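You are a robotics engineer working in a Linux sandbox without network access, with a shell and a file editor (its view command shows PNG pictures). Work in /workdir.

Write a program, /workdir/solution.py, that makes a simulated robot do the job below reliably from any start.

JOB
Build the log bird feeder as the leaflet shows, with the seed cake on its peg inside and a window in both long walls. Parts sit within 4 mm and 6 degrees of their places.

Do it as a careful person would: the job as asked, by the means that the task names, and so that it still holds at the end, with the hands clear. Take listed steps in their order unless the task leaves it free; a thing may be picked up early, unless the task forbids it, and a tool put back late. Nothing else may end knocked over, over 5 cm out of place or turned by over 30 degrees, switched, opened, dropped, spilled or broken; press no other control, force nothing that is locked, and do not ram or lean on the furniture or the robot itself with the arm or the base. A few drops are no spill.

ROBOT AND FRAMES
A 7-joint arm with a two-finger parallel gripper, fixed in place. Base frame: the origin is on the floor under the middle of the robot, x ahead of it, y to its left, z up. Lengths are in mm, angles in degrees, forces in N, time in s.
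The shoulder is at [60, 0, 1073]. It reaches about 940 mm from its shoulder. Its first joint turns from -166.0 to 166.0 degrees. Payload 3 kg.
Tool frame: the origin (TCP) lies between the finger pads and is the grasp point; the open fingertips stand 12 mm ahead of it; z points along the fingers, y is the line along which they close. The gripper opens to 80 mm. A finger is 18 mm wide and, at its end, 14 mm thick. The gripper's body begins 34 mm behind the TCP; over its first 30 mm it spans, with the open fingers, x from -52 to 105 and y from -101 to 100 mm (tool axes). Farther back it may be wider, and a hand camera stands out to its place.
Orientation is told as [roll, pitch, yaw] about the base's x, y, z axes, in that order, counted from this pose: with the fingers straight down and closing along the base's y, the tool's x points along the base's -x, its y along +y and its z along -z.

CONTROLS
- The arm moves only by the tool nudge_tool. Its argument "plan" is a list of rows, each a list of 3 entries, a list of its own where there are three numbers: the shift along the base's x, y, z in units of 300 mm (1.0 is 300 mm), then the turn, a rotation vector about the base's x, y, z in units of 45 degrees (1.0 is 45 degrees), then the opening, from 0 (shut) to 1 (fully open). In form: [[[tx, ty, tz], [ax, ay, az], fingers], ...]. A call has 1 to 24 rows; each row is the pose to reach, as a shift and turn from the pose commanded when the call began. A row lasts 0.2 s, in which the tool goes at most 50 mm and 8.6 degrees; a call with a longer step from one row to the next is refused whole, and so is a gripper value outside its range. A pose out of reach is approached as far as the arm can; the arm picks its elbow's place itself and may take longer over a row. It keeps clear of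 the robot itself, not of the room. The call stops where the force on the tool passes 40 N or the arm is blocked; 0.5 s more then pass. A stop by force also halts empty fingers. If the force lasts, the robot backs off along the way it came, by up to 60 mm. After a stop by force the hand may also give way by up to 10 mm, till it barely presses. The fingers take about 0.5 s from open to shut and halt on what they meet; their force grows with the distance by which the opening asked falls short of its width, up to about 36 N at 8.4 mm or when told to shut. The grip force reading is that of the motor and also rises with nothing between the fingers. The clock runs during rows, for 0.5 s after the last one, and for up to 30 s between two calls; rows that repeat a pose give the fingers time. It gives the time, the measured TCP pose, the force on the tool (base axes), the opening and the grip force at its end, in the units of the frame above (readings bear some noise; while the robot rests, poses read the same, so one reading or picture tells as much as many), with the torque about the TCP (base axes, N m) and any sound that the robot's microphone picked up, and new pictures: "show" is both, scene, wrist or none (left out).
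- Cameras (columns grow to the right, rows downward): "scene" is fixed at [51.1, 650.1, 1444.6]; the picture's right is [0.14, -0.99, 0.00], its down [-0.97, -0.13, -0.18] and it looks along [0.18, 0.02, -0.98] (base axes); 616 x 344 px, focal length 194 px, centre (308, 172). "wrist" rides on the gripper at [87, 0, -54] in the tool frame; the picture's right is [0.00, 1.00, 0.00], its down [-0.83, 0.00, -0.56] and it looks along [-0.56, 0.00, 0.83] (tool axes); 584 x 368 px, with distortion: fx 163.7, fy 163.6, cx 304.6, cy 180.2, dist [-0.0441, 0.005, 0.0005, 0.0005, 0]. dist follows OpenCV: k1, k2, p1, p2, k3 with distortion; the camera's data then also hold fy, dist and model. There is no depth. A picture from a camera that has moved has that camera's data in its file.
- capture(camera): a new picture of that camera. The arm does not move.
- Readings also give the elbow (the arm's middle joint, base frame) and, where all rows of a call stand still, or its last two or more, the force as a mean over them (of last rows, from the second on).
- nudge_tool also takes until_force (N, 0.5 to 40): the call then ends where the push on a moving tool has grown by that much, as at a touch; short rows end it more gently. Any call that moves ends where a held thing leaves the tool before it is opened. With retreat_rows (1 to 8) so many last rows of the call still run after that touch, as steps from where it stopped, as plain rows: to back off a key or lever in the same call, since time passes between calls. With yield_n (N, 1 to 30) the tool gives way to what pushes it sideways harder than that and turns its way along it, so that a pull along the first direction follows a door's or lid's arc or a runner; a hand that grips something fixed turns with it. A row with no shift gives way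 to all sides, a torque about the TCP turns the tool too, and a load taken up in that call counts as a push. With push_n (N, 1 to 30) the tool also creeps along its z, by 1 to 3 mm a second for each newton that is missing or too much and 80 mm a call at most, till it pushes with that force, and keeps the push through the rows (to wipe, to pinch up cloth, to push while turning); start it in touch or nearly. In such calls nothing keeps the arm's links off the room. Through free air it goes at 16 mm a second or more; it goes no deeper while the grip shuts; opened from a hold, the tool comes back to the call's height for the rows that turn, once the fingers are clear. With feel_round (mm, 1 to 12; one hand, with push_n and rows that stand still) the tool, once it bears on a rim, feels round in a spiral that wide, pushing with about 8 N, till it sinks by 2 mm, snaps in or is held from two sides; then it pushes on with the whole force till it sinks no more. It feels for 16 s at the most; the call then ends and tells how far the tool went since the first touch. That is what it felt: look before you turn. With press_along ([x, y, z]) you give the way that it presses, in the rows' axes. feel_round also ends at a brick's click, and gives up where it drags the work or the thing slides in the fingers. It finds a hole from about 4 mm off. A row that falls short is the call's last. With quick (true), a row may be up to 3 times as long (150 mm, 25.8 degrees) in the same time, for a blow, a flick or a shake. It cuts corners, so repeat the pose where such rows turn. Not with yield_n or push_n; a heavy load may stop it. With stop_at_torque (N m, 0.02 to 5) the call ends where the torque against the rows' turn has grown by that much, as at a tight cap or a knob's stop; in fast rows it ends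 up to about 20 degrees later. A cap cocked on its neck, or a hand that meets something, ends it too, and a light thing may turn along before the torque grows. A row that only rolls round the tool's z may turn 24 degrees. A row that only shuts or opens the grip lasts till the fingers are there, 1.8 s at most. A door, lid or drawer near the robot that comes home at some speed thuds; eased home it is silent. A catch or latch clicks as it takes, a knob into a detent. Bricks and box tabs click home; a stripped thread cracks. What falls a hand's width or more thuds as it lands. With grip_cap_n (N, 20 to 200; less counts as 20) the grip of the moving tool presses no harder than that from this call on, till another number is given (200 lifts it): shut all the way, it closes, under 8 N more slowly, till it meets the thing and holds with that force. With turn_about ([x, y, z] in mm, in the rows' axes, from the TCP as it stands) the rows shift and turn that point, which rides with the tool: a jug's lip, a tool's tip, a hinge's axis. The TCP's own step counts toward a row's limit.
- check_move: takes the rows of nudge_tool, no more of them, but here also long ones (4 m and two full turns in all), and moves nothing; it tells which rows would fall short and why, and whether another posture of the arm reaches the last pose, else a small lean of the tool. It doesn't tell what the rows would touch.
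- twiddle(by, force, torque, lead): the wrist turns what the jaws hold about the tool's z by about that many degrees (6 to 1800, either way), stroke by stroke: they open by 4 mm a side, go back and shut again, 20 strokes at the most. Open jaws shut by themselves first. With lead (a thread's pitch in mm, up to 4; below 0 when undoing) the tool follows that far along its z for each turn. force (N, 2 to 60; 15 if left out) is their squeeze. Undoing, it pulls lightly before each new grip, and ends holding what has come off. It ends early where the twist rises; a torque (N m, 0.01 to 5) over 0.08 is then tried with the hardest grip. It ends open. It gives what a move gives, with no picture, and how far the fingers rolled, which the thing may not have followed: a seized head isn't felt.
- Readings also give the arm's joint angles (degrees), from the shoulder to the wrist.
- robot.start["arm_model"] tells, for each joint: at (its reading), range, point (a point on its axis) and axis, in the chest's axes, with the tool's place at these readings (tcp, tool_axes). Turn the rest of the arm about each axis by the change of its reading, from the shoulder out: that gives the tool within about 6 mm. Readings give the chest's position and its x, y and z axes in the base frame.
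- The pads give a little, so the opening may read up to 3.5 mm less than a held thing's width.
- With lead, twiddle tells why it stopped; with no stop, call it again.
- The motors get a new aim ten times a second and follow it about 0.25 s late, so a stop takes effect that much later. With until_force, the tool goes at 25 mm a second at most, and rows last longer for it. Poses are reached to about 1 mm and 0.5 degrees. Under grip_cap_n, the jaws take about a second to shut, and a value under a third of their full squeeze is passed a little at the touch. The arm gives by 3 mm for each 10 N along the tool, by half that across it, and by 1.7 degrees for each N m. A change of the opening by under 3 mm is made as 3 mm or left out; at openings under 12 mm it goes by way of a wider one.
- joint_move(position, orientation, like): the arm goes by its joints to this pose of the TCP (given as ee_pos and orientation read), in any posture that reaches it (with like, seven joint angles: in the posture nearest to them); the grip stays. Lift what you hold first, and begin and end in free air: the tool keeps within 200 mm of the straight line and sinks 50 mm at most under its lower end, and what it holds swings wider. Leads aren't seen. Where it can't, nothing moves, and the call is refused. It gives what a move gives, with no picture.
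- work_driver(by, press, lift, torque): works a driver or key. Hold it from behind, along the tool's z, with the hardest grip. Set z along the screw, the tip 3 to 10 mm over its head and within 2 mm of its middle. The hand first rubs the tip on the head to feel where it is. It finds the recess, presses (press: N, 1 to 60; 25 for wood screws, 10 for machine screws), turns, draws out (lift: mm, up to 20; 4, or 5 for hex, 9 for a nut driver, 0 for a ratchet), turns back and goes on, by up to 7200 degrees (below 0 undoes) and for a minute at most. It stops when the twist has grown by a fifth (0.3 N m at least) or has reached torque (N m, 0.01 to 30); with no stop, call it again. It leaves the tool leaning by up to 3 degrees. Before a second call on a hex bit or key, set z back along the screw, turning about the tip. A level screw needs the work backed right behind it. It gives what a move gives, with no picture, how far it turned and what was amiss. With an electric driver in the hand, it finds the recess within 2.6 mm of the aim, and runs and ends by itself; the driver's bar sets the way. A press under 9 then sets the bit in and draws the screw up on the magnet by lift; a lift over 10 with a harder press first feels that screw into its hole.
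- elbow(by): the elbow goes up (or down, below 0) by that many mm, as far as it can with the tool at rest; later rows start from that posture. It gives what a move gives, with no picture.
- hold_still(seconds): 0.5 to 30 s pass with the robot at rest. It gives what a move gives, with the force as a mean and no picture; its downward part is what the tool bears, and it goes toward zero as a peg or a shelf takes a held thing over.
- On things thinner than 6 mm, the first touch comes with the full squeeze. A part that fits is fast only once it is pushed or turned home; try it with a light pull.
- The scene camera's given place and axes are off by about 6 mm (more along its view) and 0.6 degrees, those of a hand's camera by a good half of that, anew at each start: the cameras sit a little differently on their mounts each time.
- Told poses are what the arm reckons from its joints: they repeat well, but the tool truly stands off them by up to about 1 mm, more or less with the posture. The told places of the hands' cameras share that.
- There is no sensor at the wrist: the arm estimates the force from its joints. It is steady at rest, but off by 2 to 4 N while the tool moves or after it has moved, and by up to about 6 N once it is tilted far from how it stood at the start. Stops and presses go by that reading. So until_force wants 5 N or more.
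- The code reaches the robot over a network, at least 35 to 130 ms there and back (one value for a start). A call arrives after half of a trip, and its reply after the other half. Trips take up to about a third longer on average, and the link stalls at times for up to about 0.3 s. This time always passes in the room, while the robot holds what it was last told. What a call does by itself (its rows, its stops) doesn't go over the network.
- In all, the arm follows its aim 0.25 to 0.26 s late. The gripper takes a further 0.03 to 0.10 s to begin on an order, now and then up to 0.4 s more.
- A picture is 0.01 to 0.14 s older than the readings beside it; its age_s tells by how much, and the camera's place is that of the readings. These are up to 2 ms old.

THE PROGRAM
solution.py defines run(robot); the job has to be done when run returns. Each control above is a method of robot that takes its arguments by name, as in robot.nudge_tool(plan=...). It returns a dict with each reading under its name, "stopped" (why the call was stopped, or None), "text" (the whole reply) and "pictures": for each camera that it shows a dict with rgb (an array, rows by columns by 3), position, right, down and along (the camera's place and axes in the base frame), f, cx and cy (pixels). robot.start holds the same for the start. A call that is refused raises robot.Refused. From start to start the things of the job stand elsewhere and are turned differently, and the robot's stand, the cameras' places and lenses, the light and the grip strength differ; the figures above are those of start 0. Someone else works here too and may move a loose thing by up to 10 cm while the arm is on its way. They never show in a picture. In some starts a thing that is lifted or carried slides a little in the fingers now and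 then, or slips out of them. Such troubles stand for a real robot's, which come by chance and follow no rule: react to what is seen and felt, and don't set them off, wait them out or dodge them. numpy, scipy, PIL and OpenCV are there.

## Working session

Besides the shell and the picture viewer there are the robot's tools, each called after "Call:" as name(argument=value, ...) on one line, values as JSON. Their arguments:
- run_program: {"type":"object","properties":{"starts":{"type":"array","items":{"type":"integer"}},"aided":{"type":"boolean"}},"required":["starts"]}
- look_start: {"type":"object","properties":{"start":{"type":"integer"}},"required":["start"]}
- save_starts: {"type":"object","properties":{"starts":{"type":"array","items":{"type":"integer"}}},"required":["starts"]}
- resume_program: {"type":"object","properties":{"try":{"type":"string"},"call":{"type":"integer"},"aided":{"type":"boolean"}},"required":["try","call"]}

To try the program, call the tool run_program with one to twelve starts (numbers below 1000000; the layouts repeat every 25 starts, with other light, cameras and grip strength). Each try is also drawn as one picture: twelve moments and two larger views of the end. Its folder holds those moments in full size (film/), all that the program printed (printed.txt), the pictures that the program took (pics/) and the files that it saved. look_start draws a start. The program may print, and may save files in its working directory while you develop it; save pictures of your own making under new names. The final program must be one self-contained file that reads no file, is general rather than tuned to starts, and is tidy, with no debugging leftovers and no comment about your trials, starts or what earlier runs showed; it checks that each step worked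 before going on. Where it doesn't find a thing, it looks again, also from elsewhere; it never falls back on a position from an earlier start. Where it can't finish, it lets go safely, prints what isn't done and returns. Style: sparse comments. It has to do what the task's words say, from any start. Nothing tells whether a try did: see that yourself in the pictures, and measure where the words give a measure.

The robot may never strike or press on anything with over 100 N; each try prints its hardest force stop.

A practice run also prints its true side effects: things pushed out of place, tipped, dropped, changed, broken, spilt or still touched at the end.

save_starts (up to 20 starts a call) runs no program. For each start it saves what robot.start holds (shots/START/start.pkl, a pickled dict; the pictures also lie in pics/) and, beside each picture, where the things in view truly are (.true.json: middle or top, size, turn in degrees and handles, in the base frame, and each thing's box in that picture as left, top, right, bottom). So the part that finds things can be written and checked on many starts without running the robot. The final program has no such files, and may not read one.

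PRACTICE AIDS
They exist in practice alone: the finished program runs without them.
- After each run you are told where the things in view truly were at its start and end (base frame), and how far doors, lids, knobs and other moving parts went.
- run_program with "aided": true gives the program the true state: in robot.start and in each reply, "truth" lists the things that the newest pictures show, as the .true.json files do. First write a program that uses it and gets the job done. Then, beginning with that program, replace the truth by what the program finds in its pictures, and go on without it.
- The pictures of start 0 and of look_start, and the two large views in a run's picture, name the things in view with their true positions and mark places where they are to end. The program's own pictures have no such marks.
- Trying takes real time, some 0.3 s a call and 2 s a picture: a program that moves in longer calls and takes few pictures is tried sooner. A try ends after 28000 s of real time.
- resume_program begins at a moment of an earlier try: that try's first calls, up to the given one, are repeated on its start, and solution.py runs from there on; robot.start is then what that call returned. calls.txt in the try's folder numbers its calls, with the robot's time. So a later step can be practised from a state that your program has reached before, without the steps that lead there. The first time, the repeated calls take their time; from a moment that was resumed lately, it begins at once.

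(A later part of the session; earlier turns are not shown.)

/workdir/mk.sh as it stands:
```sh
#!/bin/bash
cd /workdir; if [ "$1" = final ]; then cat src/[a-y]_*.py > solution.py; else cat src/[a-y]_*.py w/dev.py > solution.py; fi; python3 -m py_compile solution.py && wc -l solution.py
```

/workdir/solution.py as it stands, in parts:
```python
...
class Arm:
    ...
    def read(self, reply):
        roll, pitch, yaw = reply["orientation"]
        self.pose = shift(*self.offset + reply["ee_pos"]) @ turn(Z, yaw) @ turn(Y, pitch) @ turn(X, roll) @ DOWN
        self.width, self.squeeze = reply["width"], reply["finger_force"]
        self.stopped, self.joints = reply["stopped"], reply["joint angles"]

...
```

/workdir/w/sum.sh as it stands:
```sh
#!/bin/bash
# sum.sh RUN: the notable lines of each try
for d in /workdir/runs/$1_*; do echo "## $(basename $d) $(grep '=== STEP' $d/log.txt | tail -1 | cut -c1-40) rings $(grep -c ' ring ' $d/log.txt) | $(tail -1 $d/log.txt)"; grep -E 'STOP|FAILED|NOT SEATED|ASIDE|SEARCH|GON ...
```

View /workdir/runs/053_start517/film.png

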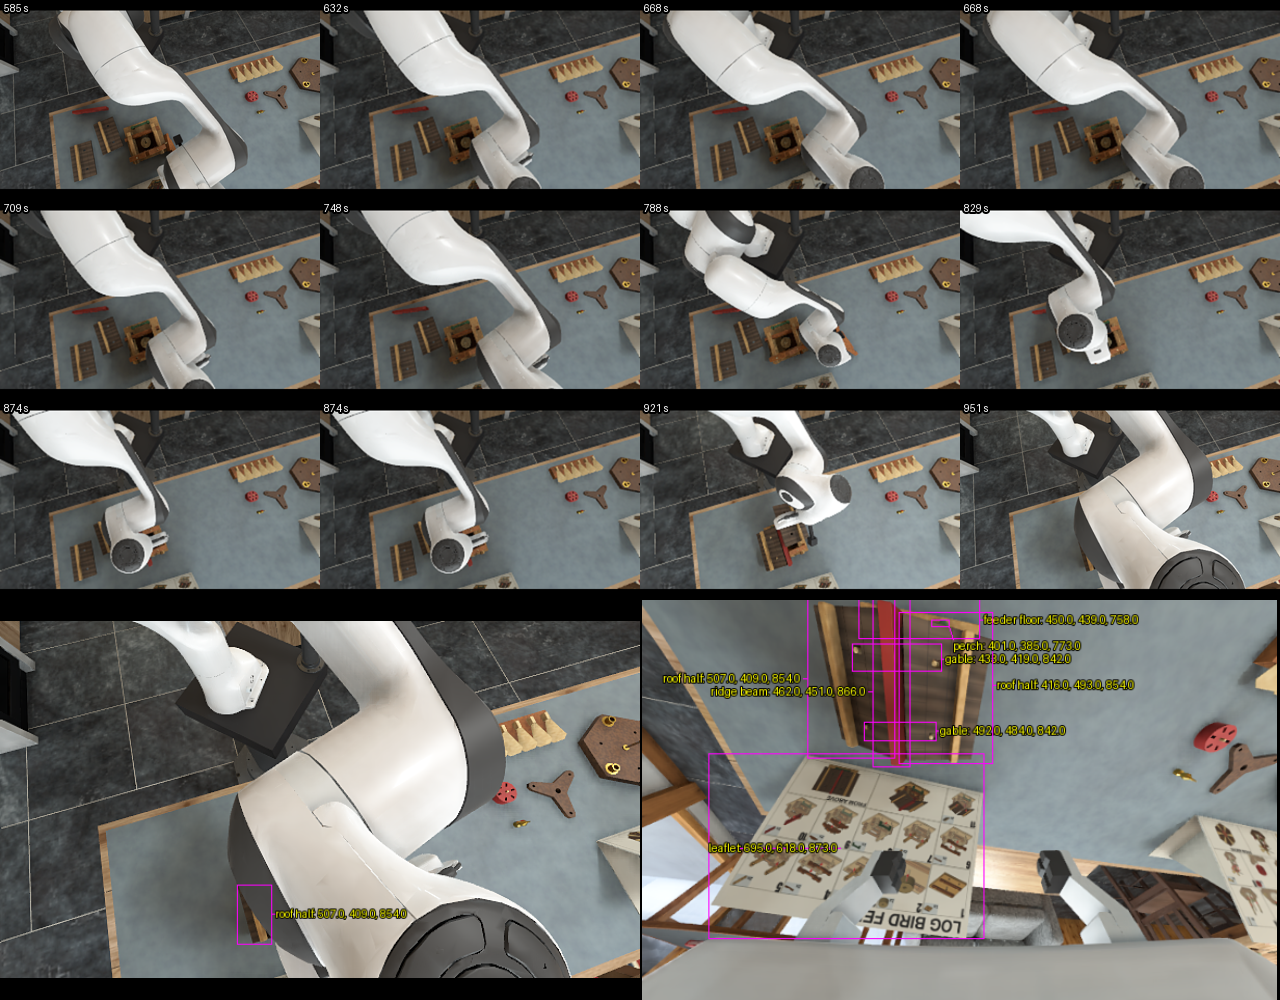

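Call:
run_program(starts=[525,526,527,528,529,530,531,532,533,534,535,536])

```text
start 525: the program ran to its end; ended at 605 s after 377 calls; force stops 0; side effects: none; picture: runs/054_start525/film.png
truly, at the start (base frame, mm): feeder floor middle [406.0, 503.0, 758.0], turned -131.0 degrees; seed cake middle [406.0, 289.0, 752.0], turned -23.0 degrees; short log middle [-73.0, 679.0, 752.0], turned -158.0 degrees; short log middle [3.0, 605.0, 752.0], turned -137.0 degrees; window log middle [73.0, 826.0, 752.0], turned 77.0 degrees; window log middle [143.0, 739.0, 752.0], turned 43.0 degrees; short log middle [58.0, 553.0, 752.0], turned 76.0 degrees; short log middle [217.0, 349.0, 752.0], turned -69.0 degrees; window log middle [175.0, 691.0, 752.0], turned 50.0 degrees; window log middle [222.0, 680.0, 752.0], turned 45.0 degrees; short log middle [126.0, 504.0, 752.0], turned 52.0 degrees; short log middle [146.0, 456.0, 752.0], turned 47.0 degrees; gable middle [253.0, 642.0, 764.0], turned -135.0 degrees; roof half middle [552.0, 381.0, 750.0], turned -38.0 degrees; gable middle [297.0, 624.0, 764.0], turned 46.0 degrees; roof half middle [725.0, 306.0, 750.0], turned -110.0 degrees
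truly, at the end (base frame, mm): feeder floor middle [406.0, 503.0, 758.0], turned -131.0 degrees; short log middle [456.0, 537.0, 817.0], turned 139.0 degrees; window log middle [384.0, 523.0, 780.0], turned 49.0 degrees; short log middle [456.0, 538.0, 793.0], turned 139.0 degrees; short log middle [379.0, 450.0, 768.0], turned -41.0 degrees; window log middle [384.0, 523.0, 805.0], turned 49.0 degrees; short log middle [379.0, 450.0, 793.0], turned 139.0 degrees; short log middle [455.0, 538.0, 768.0], turned 139.0 degrees; gable middle [451.0, 465.0, 842.0], turned -131.0 degrees; roof half middle [458.0, 541.0, 854.0], turned 49.0 degrees; gable middle [385.0, 522.0, 842.0], turned 49.0 degrees; roof half middle [377.0, 447.0, 854.0], turned -131.0 degrees; ridge beam middle [418.0, 494.0, 866.0], turned -41.0 degrees; perch middle [351.0, 551.0, 773.0], turned -131.0 degrees; leaflet middle [532.0, 723.0, 873.0], turned -37.0 degrees
The bird feeder is built.
real 981 s, 97 pictures

start 526: the program ran to its end; ended at 653 s after 409 calls; force stops 0; side effects: none; picture: runs/054_start526/film.png
truly, at the start (base frame, mm): 
truly, at the end (base frame, mm): feeder floor middle [615.0, -91.0, 758.0], turned 10.0 degrees; short log middle [555.0, -87.0, 817.0], turned 100.0 degrees; short log middle [670.0, -67.0, 768.0], turned 100.0 degrees; window log middle [606.0, -34.0, 780.0], turned 10.0 degrees; short log middle [670.0, -67.0, 817.0], turned -80.0 degrees; short log middle [556.0, -87.0, 793.0], turned 100.0 degrees; window log middle [605.0, -34.0, 805.0], turned 10.0 degrees; short log middle [670.0, -67.0, 793.0], turned 100.0 degrees; short log middle [556.0, -87.0, 768.0], turned -80.0 degrees; gable middle [620.0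, -120.0, 842.0], turned 10.0 degrees; roof half middle [674.0, -66.0, 854.0], turned 10.0 degrees; gable middle [605.0, -33.0, 842.0], turned 10.0 degrees; roof half middle [552.0, -87.0, 854.0], turned -170.0 degrees; ridge beam middle [612.0, -77.0, 866.0], turned -81.0 degrees; leaflet middle [906.0, -39.0, 873.0], turned -92.0 degrees
The bird feeder is built.
real 1024 s, 110 pictures

start 527: the program ran to its end; ended at 601 s after 373 calls; force stops 0; side effects: none; picture: runs/054_start527/film.png
truly, at the start (base frame, mm): 
truly, at the end (base frame, mm): feeder floor middle [377.0, 400.0, 758.0], turned -91.0 degrees; gable middle [348.0, 401.0, 842.0], turned 89.0 degrees; roof half middle [391.0, 338.0, 854.0], turned -91.0 degrees; gable middle [436.0, 399.0, 842.0], turned 89.0 degrees; roof half middle [393.0, 462.0, 854.0], turned 89.0 degrees; ridge beam middle [392.0, 400.0, 866.0], turned 179.0 degrees; leaflet middle [684.0, 586.0, 873.0], turned -43.0 degrees
The bird feeder is built.
real 993 s, 99 pictures

start 528: the program ran to its end; ended at 700 s after 449 calls; force stops 0; side effects: none; picture: runs/054_start528/film.png
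truly, at the start (base frame, mm): feeder floor middle [530.0, 122.0, 758.0], turned 90.0 degrees; seed cake middle [664.0, -88.0, 752.0], turned -11.0 degrees; short log middle [215.0, 404.0, 752.0], turned 51.0 degrees; short log middle [215.0, 333.0, 752.0], turned 48.0 degrees; window log middle [381.0, 658.0, 752.0], turned 68.0 degrees; window log middle [413.0, 543.0, 752.0], turned 62.0 degrees; short log middle [129.0, 424.0, 752.0], turned 30.0 degrees; short log middle [282.0, 268.0, 752.0], turned 18.0 degrees; window log middle [404.0, 429.0, 752.0], turned 51.0 degrees; window log middle [434.0, 397.0, 752.0], turned 45.0 degrees; short log middle [345.0, 215.0, 752.0], turned 48.0 degrees; short log middle [378.0, 195.0, 752.0], turned 45.0 degrees; gable middle [471.0, 384.0, 764.0], turned 43.0 degrees; roof half middle [748.0, 32.0, 750.0], turned -34.0 degrees; gable middle [671.0, 277.0, 764.0], turned -42.0 degrees; roof half middle [945.0, -9.0, 750.0], turned -50.0 degrees
truly, at the end (base frame, mm): feeder floor middle [531.0, 122.0, 758.0], turned 90.0 degrees; short log middle [517.0, 181.0, 768.0], turned 0.0 degrees; window log middle [561.0, 123.0, 780.0], turned 90.0 degrees; window log middle [473.0, 123.0, 780.0], turned 90.0 degrees; gable middle [562.0, 122.0, 842.0], turned 90.0 degrees; roof half middle [518.0, 60.0, 854.0], turned -90.0 degrees; gable middle [474.0, 122.0, 842.0], turned -90.0 degrees; roof half middle [517.0, 184.0, 854.0], turned 90.0 degrees; ridge beam middle [518.0, 121.0, 866.0], turned 0.0 degrees; leaflet middle [737.0, 472.0, 873.0], turned -38.0 degrees
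The bird feeder is built.
real 1100 s, 116 pictures

start 529: the program ran to its end; ended at 636 s after 386 calls; force stops 0; side effects: none; picture: runs/054_start529/film.png
truly, at the start (base frame, mm): feeder floor middle [359.0, 496.0, 758.0], turned 100.0 degrees; seed cake middle [436.0, 322.0, 752.0], turned 129.0 degrees; short log middle [-99.0, 311.0, 752.0], turned -34.0 degrees; short log middle [-145.0, 571.0, 752.0], turned 47.0 degrees; window log middle [-2.0, 735.0, 752.0], turned -82.0 degrees; window log middle [-23.0, 501.0, 752.0], turned 97.0 degrees; short log middle [52.0, 351.0, 752.0], turned 83.0 degrees; short log middle [197.0, 337.0, 752.0], turned 104.0 degrees; window log middle [24.0, 543.0, 752.0], turned 90.0 degrees; window log middle [70.0, 549.0, 752.0], turned 96.0 degrees; short log middle [118.0, 339.0, 752.0], turned 101.0 degrees; short log middle [301.0, 297.0, 752.0], turned 139.0 degrees; gable middle [120.0, 526.0, 764.0], turned -85.0 degrees; roof half middle [545.0, 508.0, 750.0], turned 0.0 degrees; gable middle [202.0, 584.0, 764.0], turned 76.0 degrees; roof half middle [675.0, 584.0, 750.0], turned 176.0 degrees
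truly, at the end (base frame, mm): feeder floor middle [359.0, 496.0, 758.0], turned 100.0 degrees; short log middle [354.0, 437.0, 793.0], turned -170.0 degrees; short log middle [354.0, 437.0, 768.0], turned -170.0 degrees; gable middle [301.0, 486.0, 842.0], turned -80.0 degrees; roof half middle [333.0, 554.0, 854.0], turned 100.0 degrees; gable middle [387.0, 501.0, 842.0], turned 100.0 degrees; roof half middle [355.0, 433.0, 854.0], turned -80.0 degrees; ridge beam middle [344.0, 494.0, 866.0], turned -170.0 degrees
The bird feeder is built.
real 1023 s, 98 pictures

start 530: the program ran to its end; ended at 679 s after 435 calls; force stops 0; side effects: none; picture: runs/054_start530/film.png
truly, at the start (base frame, mm): 
truly, at the end (base frame, mm): feeder floor middle [372.0, 476.0, 758.0], turned 63.0 degrees; gable middle [399.0, 463.0, 842.0], turned 63.0 degrees; roof half middle [387.0, 538.0, 854.0], turned 63.0 degrees; gable middle [320.0, 503.0, 842.0], turned 63.0 degrees; roof half middle [331.0, 428.0, 854.0], turned -117.0 degrees; ridge beam middle [359.0, 483.0, 866.0], turned -27.0 degrees; leaflet middle [543.0, 717.0, 873.0], turned -45.0 degrees
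The bird feeder is built.
real 1065 s, 121 pictures

start 531: the program ran to its end; ended at 622 s after 385 calls; force stops 0; side effects: none; picture: runs/054_start531/film.png
truly, at the start (base frame, mm): 
truly, at the end (base frame, mm): feeder floor middle [316.0, 328.0, 758.0], turned -131.0 degrees; window log middle [361.0, 290.0, 780.0], turned -131.0 degrees; short log middle [290.0, 275.0, 768.0], turned 139.0 degrees; gable middle [362.0, 289.0, 842.0], turned 49.0 degrees; roof half middle [369.0, 364.0, 854.0], turned 49.0 degrees; gable middle [295.0, 347.0, 842.0], turned 49.0 degrees; roof half middle [287.0, 272.0, 854.0], turned -131.0 degrees; ridge beam middle [328.0, 318.0, 866.0], turned -41.0 degrees
The bird feeder is built.
real 993 s, 99 pictures

start 532: the program ran to its end; ended at 594 s after 369 calls; force stops 0; side effects: none; picture: runs/054_start532/film.png
truly, at the start (base frame, mm): 
truly, at the end (base frame, mm): feeder floor middle [384.0, 469.0, 758.0], turned -37.0 degrees; window log middle [366.0, 446.0, 780.0], turned 143.0 degrees; window log middle [367.0, 446.0, 805.0], turned 143.0 degrees; short log middle [439.0, 447.0, 768.0], turned 53.0 degrees; gable middle [420.0, 517.0, 842.0], turned 143.0 degrees; roof half middle [344.0, 519.0, 854.0], turned 143.0 degrees; gable middle [367.0, 446.0, 842.0], turned 143.0 degrees; roof half middle [443.0, 444.0, 854.0], turned -36.0 degrees; ridge beam middle [393.0, 481.0, 866.0], turned -127.0 degrees; perch middle [340.0, 410.0, 773.0], turned 143.0 degrees; leaflet middle [604.0, 664.0, 873.0], turned -47.0 degrees
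The bird feeder is built.
real 997 s, 97 pictures

start 533: the program ran to its end; ended at 605 s after 389 calls; force stops 0; side effects: none; picture: runs/054_start533/film.png
truly, at the start (base frame, mm): feeder floor middle [429.0, 286.0, 758.0], turned -43.0 degrees; seed cake middle [577.0, 243.0, 752.0], turned -45.0 degrees; short log middle [134.0, 589.0, 752.0], turned 46.0 degrees; short log middle [165.0, 548.0, 752.0], turned 40.0 degrees; window log middle [302.0, 738.0, 752.0], turned 73.0 degrees; window log middle [204.0, 813.0, 752.0], turned 56.0 degrees; short log middle [203.0, 522.0, 752.0], turned 45.0 degrees; short log middle [225.0, 482.0, 752.0], turned 41.0 degrees; window log middle [332.0, 635.0, 752.0], turned 45.0 degrees; window log middle [368.0, 603.0, 752.0], turned 45.0 degrees; short log middle [94.0, 660.0, 752.0], turned 69.0 degrees; short log middle [305.0, 432.0, 752.0], turned -85.0 degrees; gable middle [387.0, 570.0, 764.0], turned 45.0 degrees; roof half middle [710.0, 303.0, 750.0], turned -49.0 degrees; gable middle [529.0, 539.0, 764.0], turned 95.0 degrees; roof half middle [767.0, 115.0, 750.0], turned -5.0 degrees
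truly, at the end (base frame, mm): feeder floor middle [427.0, 288.0, 758.0], turned -43.0 degrees; window log middle [468.0, 332.0, 780.0], turned 137.0 degrees; short log middle [395.0, 339.0, 768.0], turned 47.0 degrees; gable middle [409.0, 267.0, 842.0], turned 137.0 degrees; roof half middle [485.0, 258.0, 854.0], turned -42.0 degrees; gable middle [468.0, 332.0, 842.0], turned 137.0 degrees; roof half middle [393.0, 341.0, 854.0], turned 138.0 degrees; ridge beam middle [438.0, 299.0, 866.0], turned -132.0 degrees
The bird feeder is built.
real 999 s, 101 pictures

start 534: the program ran to its end; ended at 659 s after 404 calls; force stops 0; side effects: none; picture: runs/054_start534/film.png
truly, at the start (base frame, mm): 
truly, at the end (base frame, mm): feeder floor middle [495.0, 476.0, 758.0], turned -137.0 degrees; gable middle [535.0, 433.0, 842.0], turned 43.0 degrees; roof half middle [460.0, 422.0, 854.0], turned -137.0 degrees; gable middle [474.0, 497.0, 842.0], turned 43.0 degrees; roof half middle [550.0, 507.0, 854.0], turned 43.0 degrees; ridge beam middle [504.0, 465.0, 866.0], turned -47.0 degrees; leaflet middle [712.0, 632.0, 873.0], turned -41.0 degrees
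The bird feeder is built.
real 1050 s, 104 pictures

start 535: the program ran to its end; ended at 677 s after 407 calls; force stops 0; side effects: none; picture: runs/054_start535/film.png
truly, at the start (base frame, mm): 
truly, at the end (base frame, mm): feeder floor middle [401.0, 359.0, 758.0], turned -8.0 degrees; short log middle [461.0, 366.0, 768.0], turned -98.0 degrees; gable middle [397.0, 330.0, 842.0], turned -7.0 degrees; roof half middle [342.0, 382.0, 854.0], turned 172.0 degrees; gable middle [409.0, 417.0, 842.0], turned 172.0 degrees; roof half middle [464.0, 365.0, 854.0], turned -8.0 degrees; ridge beam middle [403.0, 374.0, 866.0], turned -98.0 degrees; leaflet middle [675.0, 515.0, 873.0], turned -46.0 degrees
The bird feeder is built.
real 1106 s, 105 pictures

start 536: the program ran to its end; ended at 576 s after 374 calls; force stops 0; side effects: none; picture: runs/054_start536/film.png
truly, at the start (base frame, mm): 
truly, at the end (base frame, mm): feeder floor middle [476.0, 389.0, 758.0], turned -146.0 degrees; window log middle [510.0, 340.0, 780.0], turned 34.0 degrees; short log middle [437.0, 343.0, 768.0], turned 124.0 degrees; window log middle [510.0, 339.0, 805.0], turned 34.0 degrees; short log middle [437.0, 343.0, 793.0], turned -55.0 degrees; gable middle [510.0, 339.0, 842.0], turned 34.0 degrees; roof half middle [536.0, 411.0, 854.0], turned 34.0 degrees; gable middle [460.0, 412.0, 842.0], turned 34.0 degrees; roof half middle [434.0, 341.0, 854.0], turned -145.0 degrees; ridge beam middle [485.0, 375.0, 866.0], turned -56.0 degrees; leaflet middle [657.0, 630.0, 873.0], turned -55.0 degrees
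The bird feeder is built.
real 975 s, 97 pictures
```

```bash
cd /workdir/w; H=14 W=200 ./sum.sh 054 | cut -c1-200 | head -120
```

```text
## 054_start525  370  593  969 === STEP 10 end rings 9 |  377  605  981 END pics 97
## 054_start526  402  641 1012 === STEP 10 end rings 3 |  409  653 1024 END pics 110
 281  454  740   SET ASIDE
 296  474  765 STOP stopped in row 9: the held thing left the tool [611.2, -14.0, 892.7] [-0.3, 0.8, 0.8] 0.0
 296  474  765 SOUND thud
 296  474  765   TRAVEL FAILED [545.28  -3.46 887.    13.38   0.2   -0.  ] [550.25  -1.49 892.3   10.09   0.4    0.2 ] [-0.8, 15.9, -0.7, 126.6, 0.5, 37.9, -10.4] []
 297  475  766   SEARCH [('notch-up log', 1)] [610.08 -14.33 891.28]
 299  476  768    spotted 1 (260, 0.55, (0,)) [('gable', array([618.,  30., 764.]), 0.7, array([ 0., -0.,  1.]), False)]
 299  476  768   SEARCHED [('gable', array([618.,  30., 764.]), 0.7, array([ 0., -0.,  1.]), False)] missing []
 305  487  779   SET ASIDE
## 054_start527  366  591  980 === STEP 10 end rings 1 |  373  601  993 END pics 99
## 054_start528  441  683 1086 === STEP 10 end rings 9 |  449  700 1100 END pics 116
  60  133  345   there False cake 0.47 [-0.  0.  0. -0. -0. -0.]
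  60  133  345   BACK OFF [ -0.86   0.33 -55.72   0.1   -0.1    0.17] 64.0
  61  134  346   SEARCH [('cake', 1)] [662.35 -88.27 751.28]
  63  135  348    spotted 1 (260, 0.55, (0,)) [('cake', array([ 697., -128.,  751.]), 0.74, array([-0., -0.,  1.]), False)]
  63  135  348   SEARCHED [('cake', array([ 697., -128.,  751.]), 0.74, array([-0., -0.,  1.]), False)] missing []
  63  135  348   PICK FAILED 79.9
 167  285  516   SET ASIDE
 235  379  642   SET ASIDE
 398  620  999 STOP stopped in row 3: the held thing left the tool [907.7, -61.9, 795.0] [1.4, -2.7, -0.9] 0.0
 399  622  999   SEARCH [('roof half', 1)] [948.42 -13.24 775.76]
 401  624 1004    spotted 1 (260, 0.55, (0,)) [('roof half', array([946., -15., 749.]), 0.72, array([0., 0., 1.]), False)]
 401  624 1004   SEARCHED [('roof half', array([946., -15., 749.]), 0.72, array([0., 0., 1.]), False)] missing []
 401  624 1004   PICK FAILED 79.9
 408  634 1013   SET ASIDE
## 054_start529  378  620 1007 === STEP 10 end rings 5 |  386  636 1023 END pics 98
## 054_start530  427  666 1055 === STEP 10 end rings 11 |  435  679 1065 END pics 121
  55  128  356   there False cake 0.76 [ 0. -0.  0.  0. -0.  0.]
  55  128  356   BACK OFF [ -0.2   -0.04 -55.04   0.1    0.1   -0.09] 72.1
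  56  129  357   SEARCH [('cake', 1)] [556.83 228.91 752.26]
  58  130  358    spotted 1 (260, 0.55, (0,)) [('cake', array([610., 204., 752.]), 0.78, array([-0., -0.,  1.]), False)]
  58  130  358   SEARCHED [('cake', array([610., 204., 752.]), 0.78, array([-0., -0.,  1.]), False)] missing []
  58  130  358   PICK FAILED 80.1
  94  183  417   INSERT FAILED 1.8
 251  400  682   SET ASIDE
## 054_start531  378  613  983 === STEP 10 end rings 9 |  385  622  993 END pics 99
## 054_start532  362  584  985 === STEP 10 end rings 3 |  369  594  997 END pics 97
## 054_start533  381  591  985 === STEP 10 end rings 7 |  389  605  999 END pics 101
 210  347  631   SET ASIDE
## 054_start534  397  648 1038 === STEP 10 end rings 10 |  404  659 1050 END pics 104
 287  455  763   SET ASIDE
 369  577  978   DRAG roof half [870.92 302.97 749.66] [-59.99  -0.88   0.  ] at [907. 234. 768.] dir [ 0.64  0.01 -0.77] close [-0.37 -0.87 -0.32]
 380  621 1006   DRAGGED (array([-17.23,   1.35,   0.  ]), array([  0.  ,  -0.  , -31.86])) True
## 054_start535  400  665 1095 === STEP 10 end rings 17 |  407  677 1106 END pics 105
 307  507  854   INSERT FAILED 1.8
 382  634 1058     CHECK again roof half 0.64 [-0.3  -0.2   0.62 -0.32 -0.21 -0.  ] 1.3
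## 054_start536  367  563  959 === STEP 10 end rings 5 |  374  576  975 END pics 97
```

```bash
cd /workdir; cp -r src bak/src_ctx12a; cat src/a_shapes.py; ./mk.sh final; python3 -m pyflakes solution.py 2>&1 | head; grep -n "#" solution.py; grep -n "open(\|pickle\|truth\|print(" solution.py; awk 'length>140' solution.py | wc -l
```

```text
"""Builds the log bird feeder in the leaflet's order, guided by the hand camera. Units: mm, degrees, N."""
import contextlib
import copy
import functools
import itertools
from collections import Counter, namedtuple

import cv2
import numpy as np
from numpy.linalg import inv
from scipy.optimize import least_squares
from scipy.spatial.transform import Rotation

X, Y, Z = np.eye(3)


# ---------------------------------------------------------------- poses

def shift(x=0.0, y=0.0, z=0.0):
    pose = np.eye(4)
    pose[:3, 3] = x, y, z
    return pose


def turn(axis, angle=1.0):
    pose = np.eye(4)
    pose[:3, :3] = Rotation.from_rotvec(np.asarray(axis, float) * angle, degrees=True).as_matrix()
    return pose


def apply(pose, points):
    return np.asarray(points, float) @ pose[:3, :3].T + pose[:3, 3]


def gap(start, goal):
    """Shift and rotation vector from one pose to another, in base axes."""
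    rotvec = Rotation.from_matrix(goal[:3, :3] @ start[:3, :3].T).as_rotvec(degrees=True)
    return goal[:3, 3] - start[:3, 3], rotvec


def moved(pose, step, rotvec=(0, 0, 0)):
    out = pose.copy()
    out[:3, :3] = turn(rotvec)[:3, :3] @ pose[:3, :3]
    out[:3, 3] += step
    return out


def norm(v):
    return np.linalg.norm(v, axis=-1)


def wrap(angle, period=360):
    return (angle + period / 2) % period - period / 2


def heading(v):
    return np.degrees(np.arctan2(v[1], v[0]))


def corner(a, b, opposite):
    """The angle between two sides of a triangle."""
    return np.degrees(np.arccos(np.clip((a * a + b * b - opposite ** 2) / (2 * a * b), -1, 1)))


# ---------------------------------------------------------------- solids, as lists of bounding planes

def plane(normal, point):
    normal = np.array(normal, float) / norm(normal)
    return [*normal, normal @ point]


def box(xs, ys, zs):
    return [side for axis, span in zip((X, Y, Z), (xs, ys, zs))
            for side in ([*-axis, -min(span)], [*axis, max(span)])]


def cone(x, y, zs, radius, top=None, sides=18, squash=1.0):
    lean, scale = 0 if top is None else (radius - top) / (zs[1] - zs[0]), np.array([1, squash, 1])
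    ring = [np.array([np.cos(a), np.sin(a), 0]) for a in np.arange(sides) * 2 * np.pi / sides]
    return [[0, 0, -1, -zs[0]], [0, 0, 1, zs[1]]] + [plane(d / scale + lean * Z, d * scale * radius + (x, y, zs[0])) for d in ring]


def log_solids(length, notch, window=0, y=0.0, z=12.0, sides=(1, -1)):
    """An octagonal log with its axis at (y, z); `window` is the side that is cut out, 1 for the top."""
    half, ys = length / 2, (y - 9, y + 9)
    bevels = [plane((0, a, b), (0, y + 4.5 * a, z + 12 * b)) for a in (1, -1) for b in (1, -1)]
    ramp = lambda d: [plane((-d * 13.4, 0, 7.2 * window), (d * 27, 0, z - 1.4 * window))]
    core = (z - 6 * window, z - 1.4 * window) if window else (z - 6 if -1 in sides else z - 1, z + 6)
    solids = [box((-half, half), ys, core)]
    for s in sides:
        zs = (z + 6 * s, z + 12 * s)
        solids += [box((d * (notch + 9.5), d * half), ys, zs) + bevels for d in (1, -1)]
        if s == window:
            solids += [box((0, d * (notch - 9.5)), ys, zs) + bevels + ramp(d) for d in (1, -1)]
            solids += [box((0, d * half), ys, (z - 1.4 * s, z + 6 * s)) + ramp(d) for d in (1, -1)]
        else:
            solids.append(box((9.5 - notch, notch - 9.5), ys, zs) + bevels)
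    return solids


def feet(half, notch, width, depth):
    spans = ((-half, -notch - 9.8), (9.8 - notch, notch - 9.8), (notch + 9.8, half))
    return [box(xs, (-width, width), (0, depth)) for xs in spans]


class Shape:
    """A union of coloured convex solids, with sample points on its edges and faces."""

    def __init__(self, *groups, rings=(), spacing=3.0):
        self.solids = [np.array(s, float) for _, solids in groups for s in solids]
        hues = [hue for hue, solids in groups for _ in solids]
        edges, faces, corners, skin = [], [], [], []
        for planes, hue in zip(self.solids, hues):
            ends = []
            for i, j, a, b in self.segments(planes):
                ends += [a, b]
                count = max(1, round(norm(b - a) / spacing))
                along = (b - a) / norm(b - a)
                points = a + np.outer((np.arange(count) + 0.5) / count, b - a)
                edges += [(p, along, planes[i, :3], planes[j, :3]) for p in points[self.creased(points, planes[i, :3], along)]]
            corners += ends
            faces += [(p, side[:3], hue) for side in planes for p in self.face_points(planes, side, np.array(ends), 7, 14)]
            skin += [self.face_points(planes, side, np.array(ends), spacing, 200) for side in planes]
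        for centre, radius in rings:
            for a in np.arange(12) * np.pi / 6:
                out = np.array([np.cos(a), np.sin(a), 0])
                edges.append((centre + radius * out, np.cross(Z, out), Z, -out))
        self.points, self.along, self.left, self.right = (np.array(column) for column in zip(*edges))
        self.rounded = (self.left * self.right).sum(1) > 0.92
        self.spots, self.normals, self.hues = (np.array(column) for column in zip(*faces))
        self.corners = np.unique(np.round(corners, 2), axis=0)
        self.skin = np.vstack(skin + [self.points, self.corners]).astype(np.float32)
        self.low, self.high = self.corners.min(0), self.corners.max(0)
        self.middle = (self.low + self.high) / 2
        self.radius = norm(self.corners - self.middle).max()

    @staticmethod
    def segments(planes):
        for i, j in itertools.combinations(range(len(planes)), 2):
            along = np.cross(planes[i, :3], planes[j, :3])
            if norm(along) < 1e-6:
                continue
            along /= norm(along)
            point = np.linalg.solve([planes[i, :3], planes[j, :3], along], [planes[i, 3], planes[j, 3], 0])
            room, rate = planes[:, 3] - planes[:, :3] @ point, planes[:, :3] @ along
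            if (room[abs(rate) < 1e-9] < -1e-6).any():
                continue
            first, last = (room[rate < -1e-9] / rate[rate < -1e-9]).max(), (room[rate > 1e-9] / rate[rate > 1e-9]).min()
            if last - first > 0.4:
                yield i, j, point + first * along, point + last * along

    def creased(self, points, normal, along):
        angles = (np.arange(48) + 0.5) * np.pi / 24
        circle = np.outer(np.cos(angles), normal) + np.outer(np.sin(angles), np.cross(along, normal))
        filled = (self.distance(points[:, None] + 0.15 * circle) < 1e-6).mean(1)
        return (abs(filled - 0.5) > 0.03) & (filled < 0.97)

    def face_points(self, planes, side, corners, spacing, most):
        corners = corners[abs(corners @ side[:3] - side[3]) < 1e-4]
        if len(corners) < 3:
            return np.zeros((0, 3))
        u = np.cross(side[:3], Y if abs(side[0]) > 0.9 else X)
        axes = np.array([u, np.cross(side[:3], u)]) / norm(u)
        flat = corners @ axes.T
        ticks = [a + (b - a) * (np.arange(n) + 0.5) / n
                 for a, b in zip(flat.min(0), flat.max(0)) for n in [int(np.clip((b - a) / spacing, 1, most))]]
        points = np.array(list(itertools.product(*ticks))) @ axes + side[:3] * side[3]
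        points = points[(points @ planes[:, :3].T < planes[:, 3] + 1e-4).all(1)]
        return points[self.distance(points + 0.3 * side[:3]) > 0]

    def distance(self, points):
        """A lower bound of the distance to the shape; below zero inside it."""
        return np.min([(points @ planes[:, :3].T - planes[:, 3]).max(-1) for planes in self.solids], axis=0)

    def hides(self, points, eye):
        hidden = np.zeros(len(points), bool)
        rays = eye - points
        rays[abs(rays) < 1e-9] = 1e-9
        a, b = (self.low - points) / rays, (self.high - points) / rays
        near = np.nonzero(np.maximum(np.minimum(a, b).max(1), 0) <= np.maximum(a, b).min(1) + 1e-6)[0]
        points, rays = points[near], rays[near] / norm(rays[near])[:, None]
        for planes in self.solids if len(near) else ():
            rate = rays @ planes[:, :3].T
            reach = (planes[:, 3] - 0.03 - points @ planes[:, :3].T) / np.where(abs(rate) < 1e-9, 1e-9, rate)
            enter, leave = np.where(rate < -1e-9, reach, -1e9).max(1), np.where(rate > -1e-9, reach, 1e9).min(1)
            hidden[near] |= (enter < leave) & (leave > 0.4)
        return hidden


# ---------------------------------------------------------------- the kit

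PALE, BOARD, RUST, DARK, SEED, RED, GREEN, MAT, PAPER = range(9)
SLOPE = 24.0


def gable_solids():
    solids = feet(82.8, 58, 9, 6)
    for d in (1, -1):
        roof = [plane((d * np.tan(np.radians(SLOPE)), 0, 1), (d * 82.8, 0, 15.6))]
        solids += [box((0, d * 82.8), (-9, 9), (6, 35.6)) + roof, box((d * 7.6, d * 82.8), (-9, 9), (35.6, 60)) + roof]
    return solids


def roof_solids():
    spans = ((-81.8, -48.35), (-39.65, 39.65), (48.35, 81.8))
    return ([box(xs, (-52.8, -20.4), (0, 6.5)) for xs in [(-81.8, 81.8)]] + [box(xs, (-20.4, -8.8), (0, 6.5)) for xs in spans]
            + [box((-81.8, 81.8), (-8.8, 52.8), (0, 6.5))])


# Each part has x along its length and its origin under its middle; the floor's is under the cake's peg.
SHAPES = {
    "floor": Shape((BOARD, [box((-90, 90), (-105, 75), (0, 14.9))]),
                   (RUST, [s for y in (44, -44) for s in log_solids(166, 58, y=y, z=16, sides=(1,))]),
                   (PALE, [cone(0, 0, (14.9, 34.5), 3.9)] + [cone(x, -88, (14.9, 26.7), 2.9) for x in (40, -40)])),
    "cake": Shape((SEED, [cone(0, 0, (0, 23.5), 24.8, sides=30)]), rings=[(z * Z, 5.3) for z in (0, 23.5)]),
    "pinched cake": Shape((SEED, [cone(0, 0, (0.3, 23.5), 24.8, sides=30, squash=0.955)]), rings=[(z * Z, 5.1) for z in (0, 23.5)]),
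    "short log": Shape((PALE, log_solids(138, 44))),
    "notch-up log": Shape((RUST, log_solids(166, 58, window=1))),
    "notch-down log": Shape((RUST, log_solids(166, 58, window=-1))),
    "perch": Shape((GREEN, [s for x in (40, -40) for s in (cone(x, 0, (0, 31.8), 7.9), cone(x, 0, (31.8, 34.9), 7.9, 4.9))]
                    + [box((-40, 40), (-4.8, 4.8), (18.6, 28.6))])),
    "gable": Shape((RUST, gable_solids()), (PALE, [cone(x, 0, (30, 47.6), 3) for x in (45, -45)])),
    "ridge": Shape((RED, feet(85.5, 44, 6.8, 7.6) + [box((-85.5, 85.5), (-6.8, 6.8), (7.6, 39.6))])),
    "roof half": Shape((DARK, roof_solids()), (PALE, [box((-81.3, 81.3), (11.3, 22.6), (6.5, 19.4))])),
    "leaflet": Shape((PAPER, [box((-210, 210), (0, 300), (5, 265))
                              + [plane((0, d * 3 ** 0.5, 1), (0, 150, 264.8)) for d in (1, -1)]]), spacing=4),
}


def piece(kind):
    """The two kinds of window log are one piece, either way up."""
    return "window log" if kind.startswith("notch") else kind
1920 solution.py
python3.13: No module named pyflakes
17:# ---------------------------------------------------------------- poses
65:# ---------------------------------------------------------------- solids, as lists of bounding planes
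190:# ---------------------------------------------------------------- the kit
210:# Each part has x along its length and its origin under its middle; the floor's is under the cake's peg.
235:# ---------------------------------------------------------------- pictures
457:# ---------------------------------------------------------------- finding parts
459:# Hue and its tolerance, then the ranges of saturation and of brightness, all relative to the table's mat.
465:HOUSE, FOUND, SURE = 0.2, 0.3, 0.55  # the least evidence for the house, for a part, and for a part beyond doubt
854:# ---------------------------------------------------------------- the leaflet's steps
869:# Each step has a kind, its places on the floor and the step that it rests on.
875:# How wide each kind is in the fingers, how far from its middle it rests, how deep its seat is, and how high it may read when home.
883:# The peg or post by which a part is turned up from its side: where and at what angle it is pinched, and its width.
916:# ---------------------------------------------------------------- planning
927:UPRIGHT = 0.55  # the least downward share of the fingers' direction
1216:# ---------------------------------------------------------------- the arm
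1327:# ---------------------------------------------------------------- the job
1331:SWEEP = (-75, 110)  # farther round, the robot's body is in the arm's way
1332:# How far a part may sink, tip, swivel and shift lengthwise in the fingers.
1336:SOFT_GRIP = (56, 50.2, 47.0)  # openings that ease the fingers onto the cake, to about 2 N
1361:    # ---- getting about
1417:    # ---- finding things
1619:    # ---- handling
1776:        # A roof half hides the house from the camera, unless the hand stands back.
1916:        print("The bird feeder is built.")
1919:        print(f"Stopped: {reason}. Not built in: {', '.join(left) or 'nothing'}.")
8
```

View /workdir/runs/054_start526/film.png

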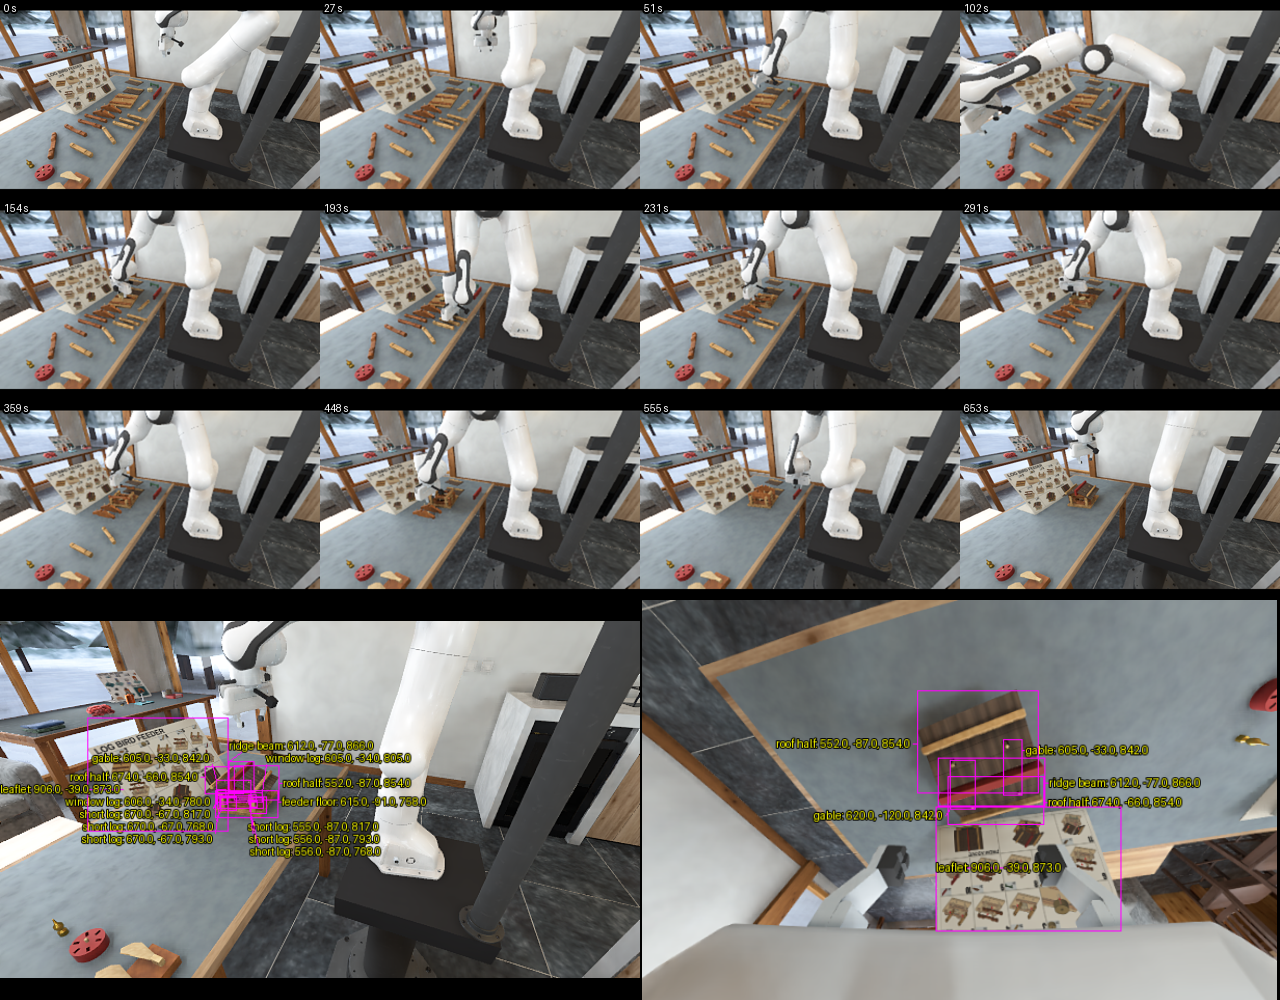

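```bash
cd /workdir; python3 - <<'E'
import ast,re,collections
src=open('solution.py').read(); t=ast.parse(src)
words=collections.Counter(re.findall(r'[A-Za-z_]\w*',src))
for n in ast.walk(t):
    if isinstance(n,(ast.FunctionDef,ast.ClassDef)) and words[n.name]<2 and not n.name.startswith('__'): print('unused',n.name)
    if isinstance(n,ast.FunctionDef):
        st={x.id for x in ast.walk(n) if isinstance(x,ast.Name) and isinstance(x.ctx,ast.Store)}|{a.arg for a in n.args.args}
        ld={x.id for x in ast.walk(n) if isinstance(x,ast.Name) and isinstance(x.ctx,ast.Load)}
        if st-ld-{'_','self'}: print(n.name,st-ld-{'_','self'})
for n in t.body:
    if isinstance(n,ast.Assign):
        for x in ast.walk(n.targets[0]):
            if isinstance(x,ast.Name) and words[x.id]<2: print('unused',x.id)
E
./mk.sh
```

```text
1994 solution.py
```

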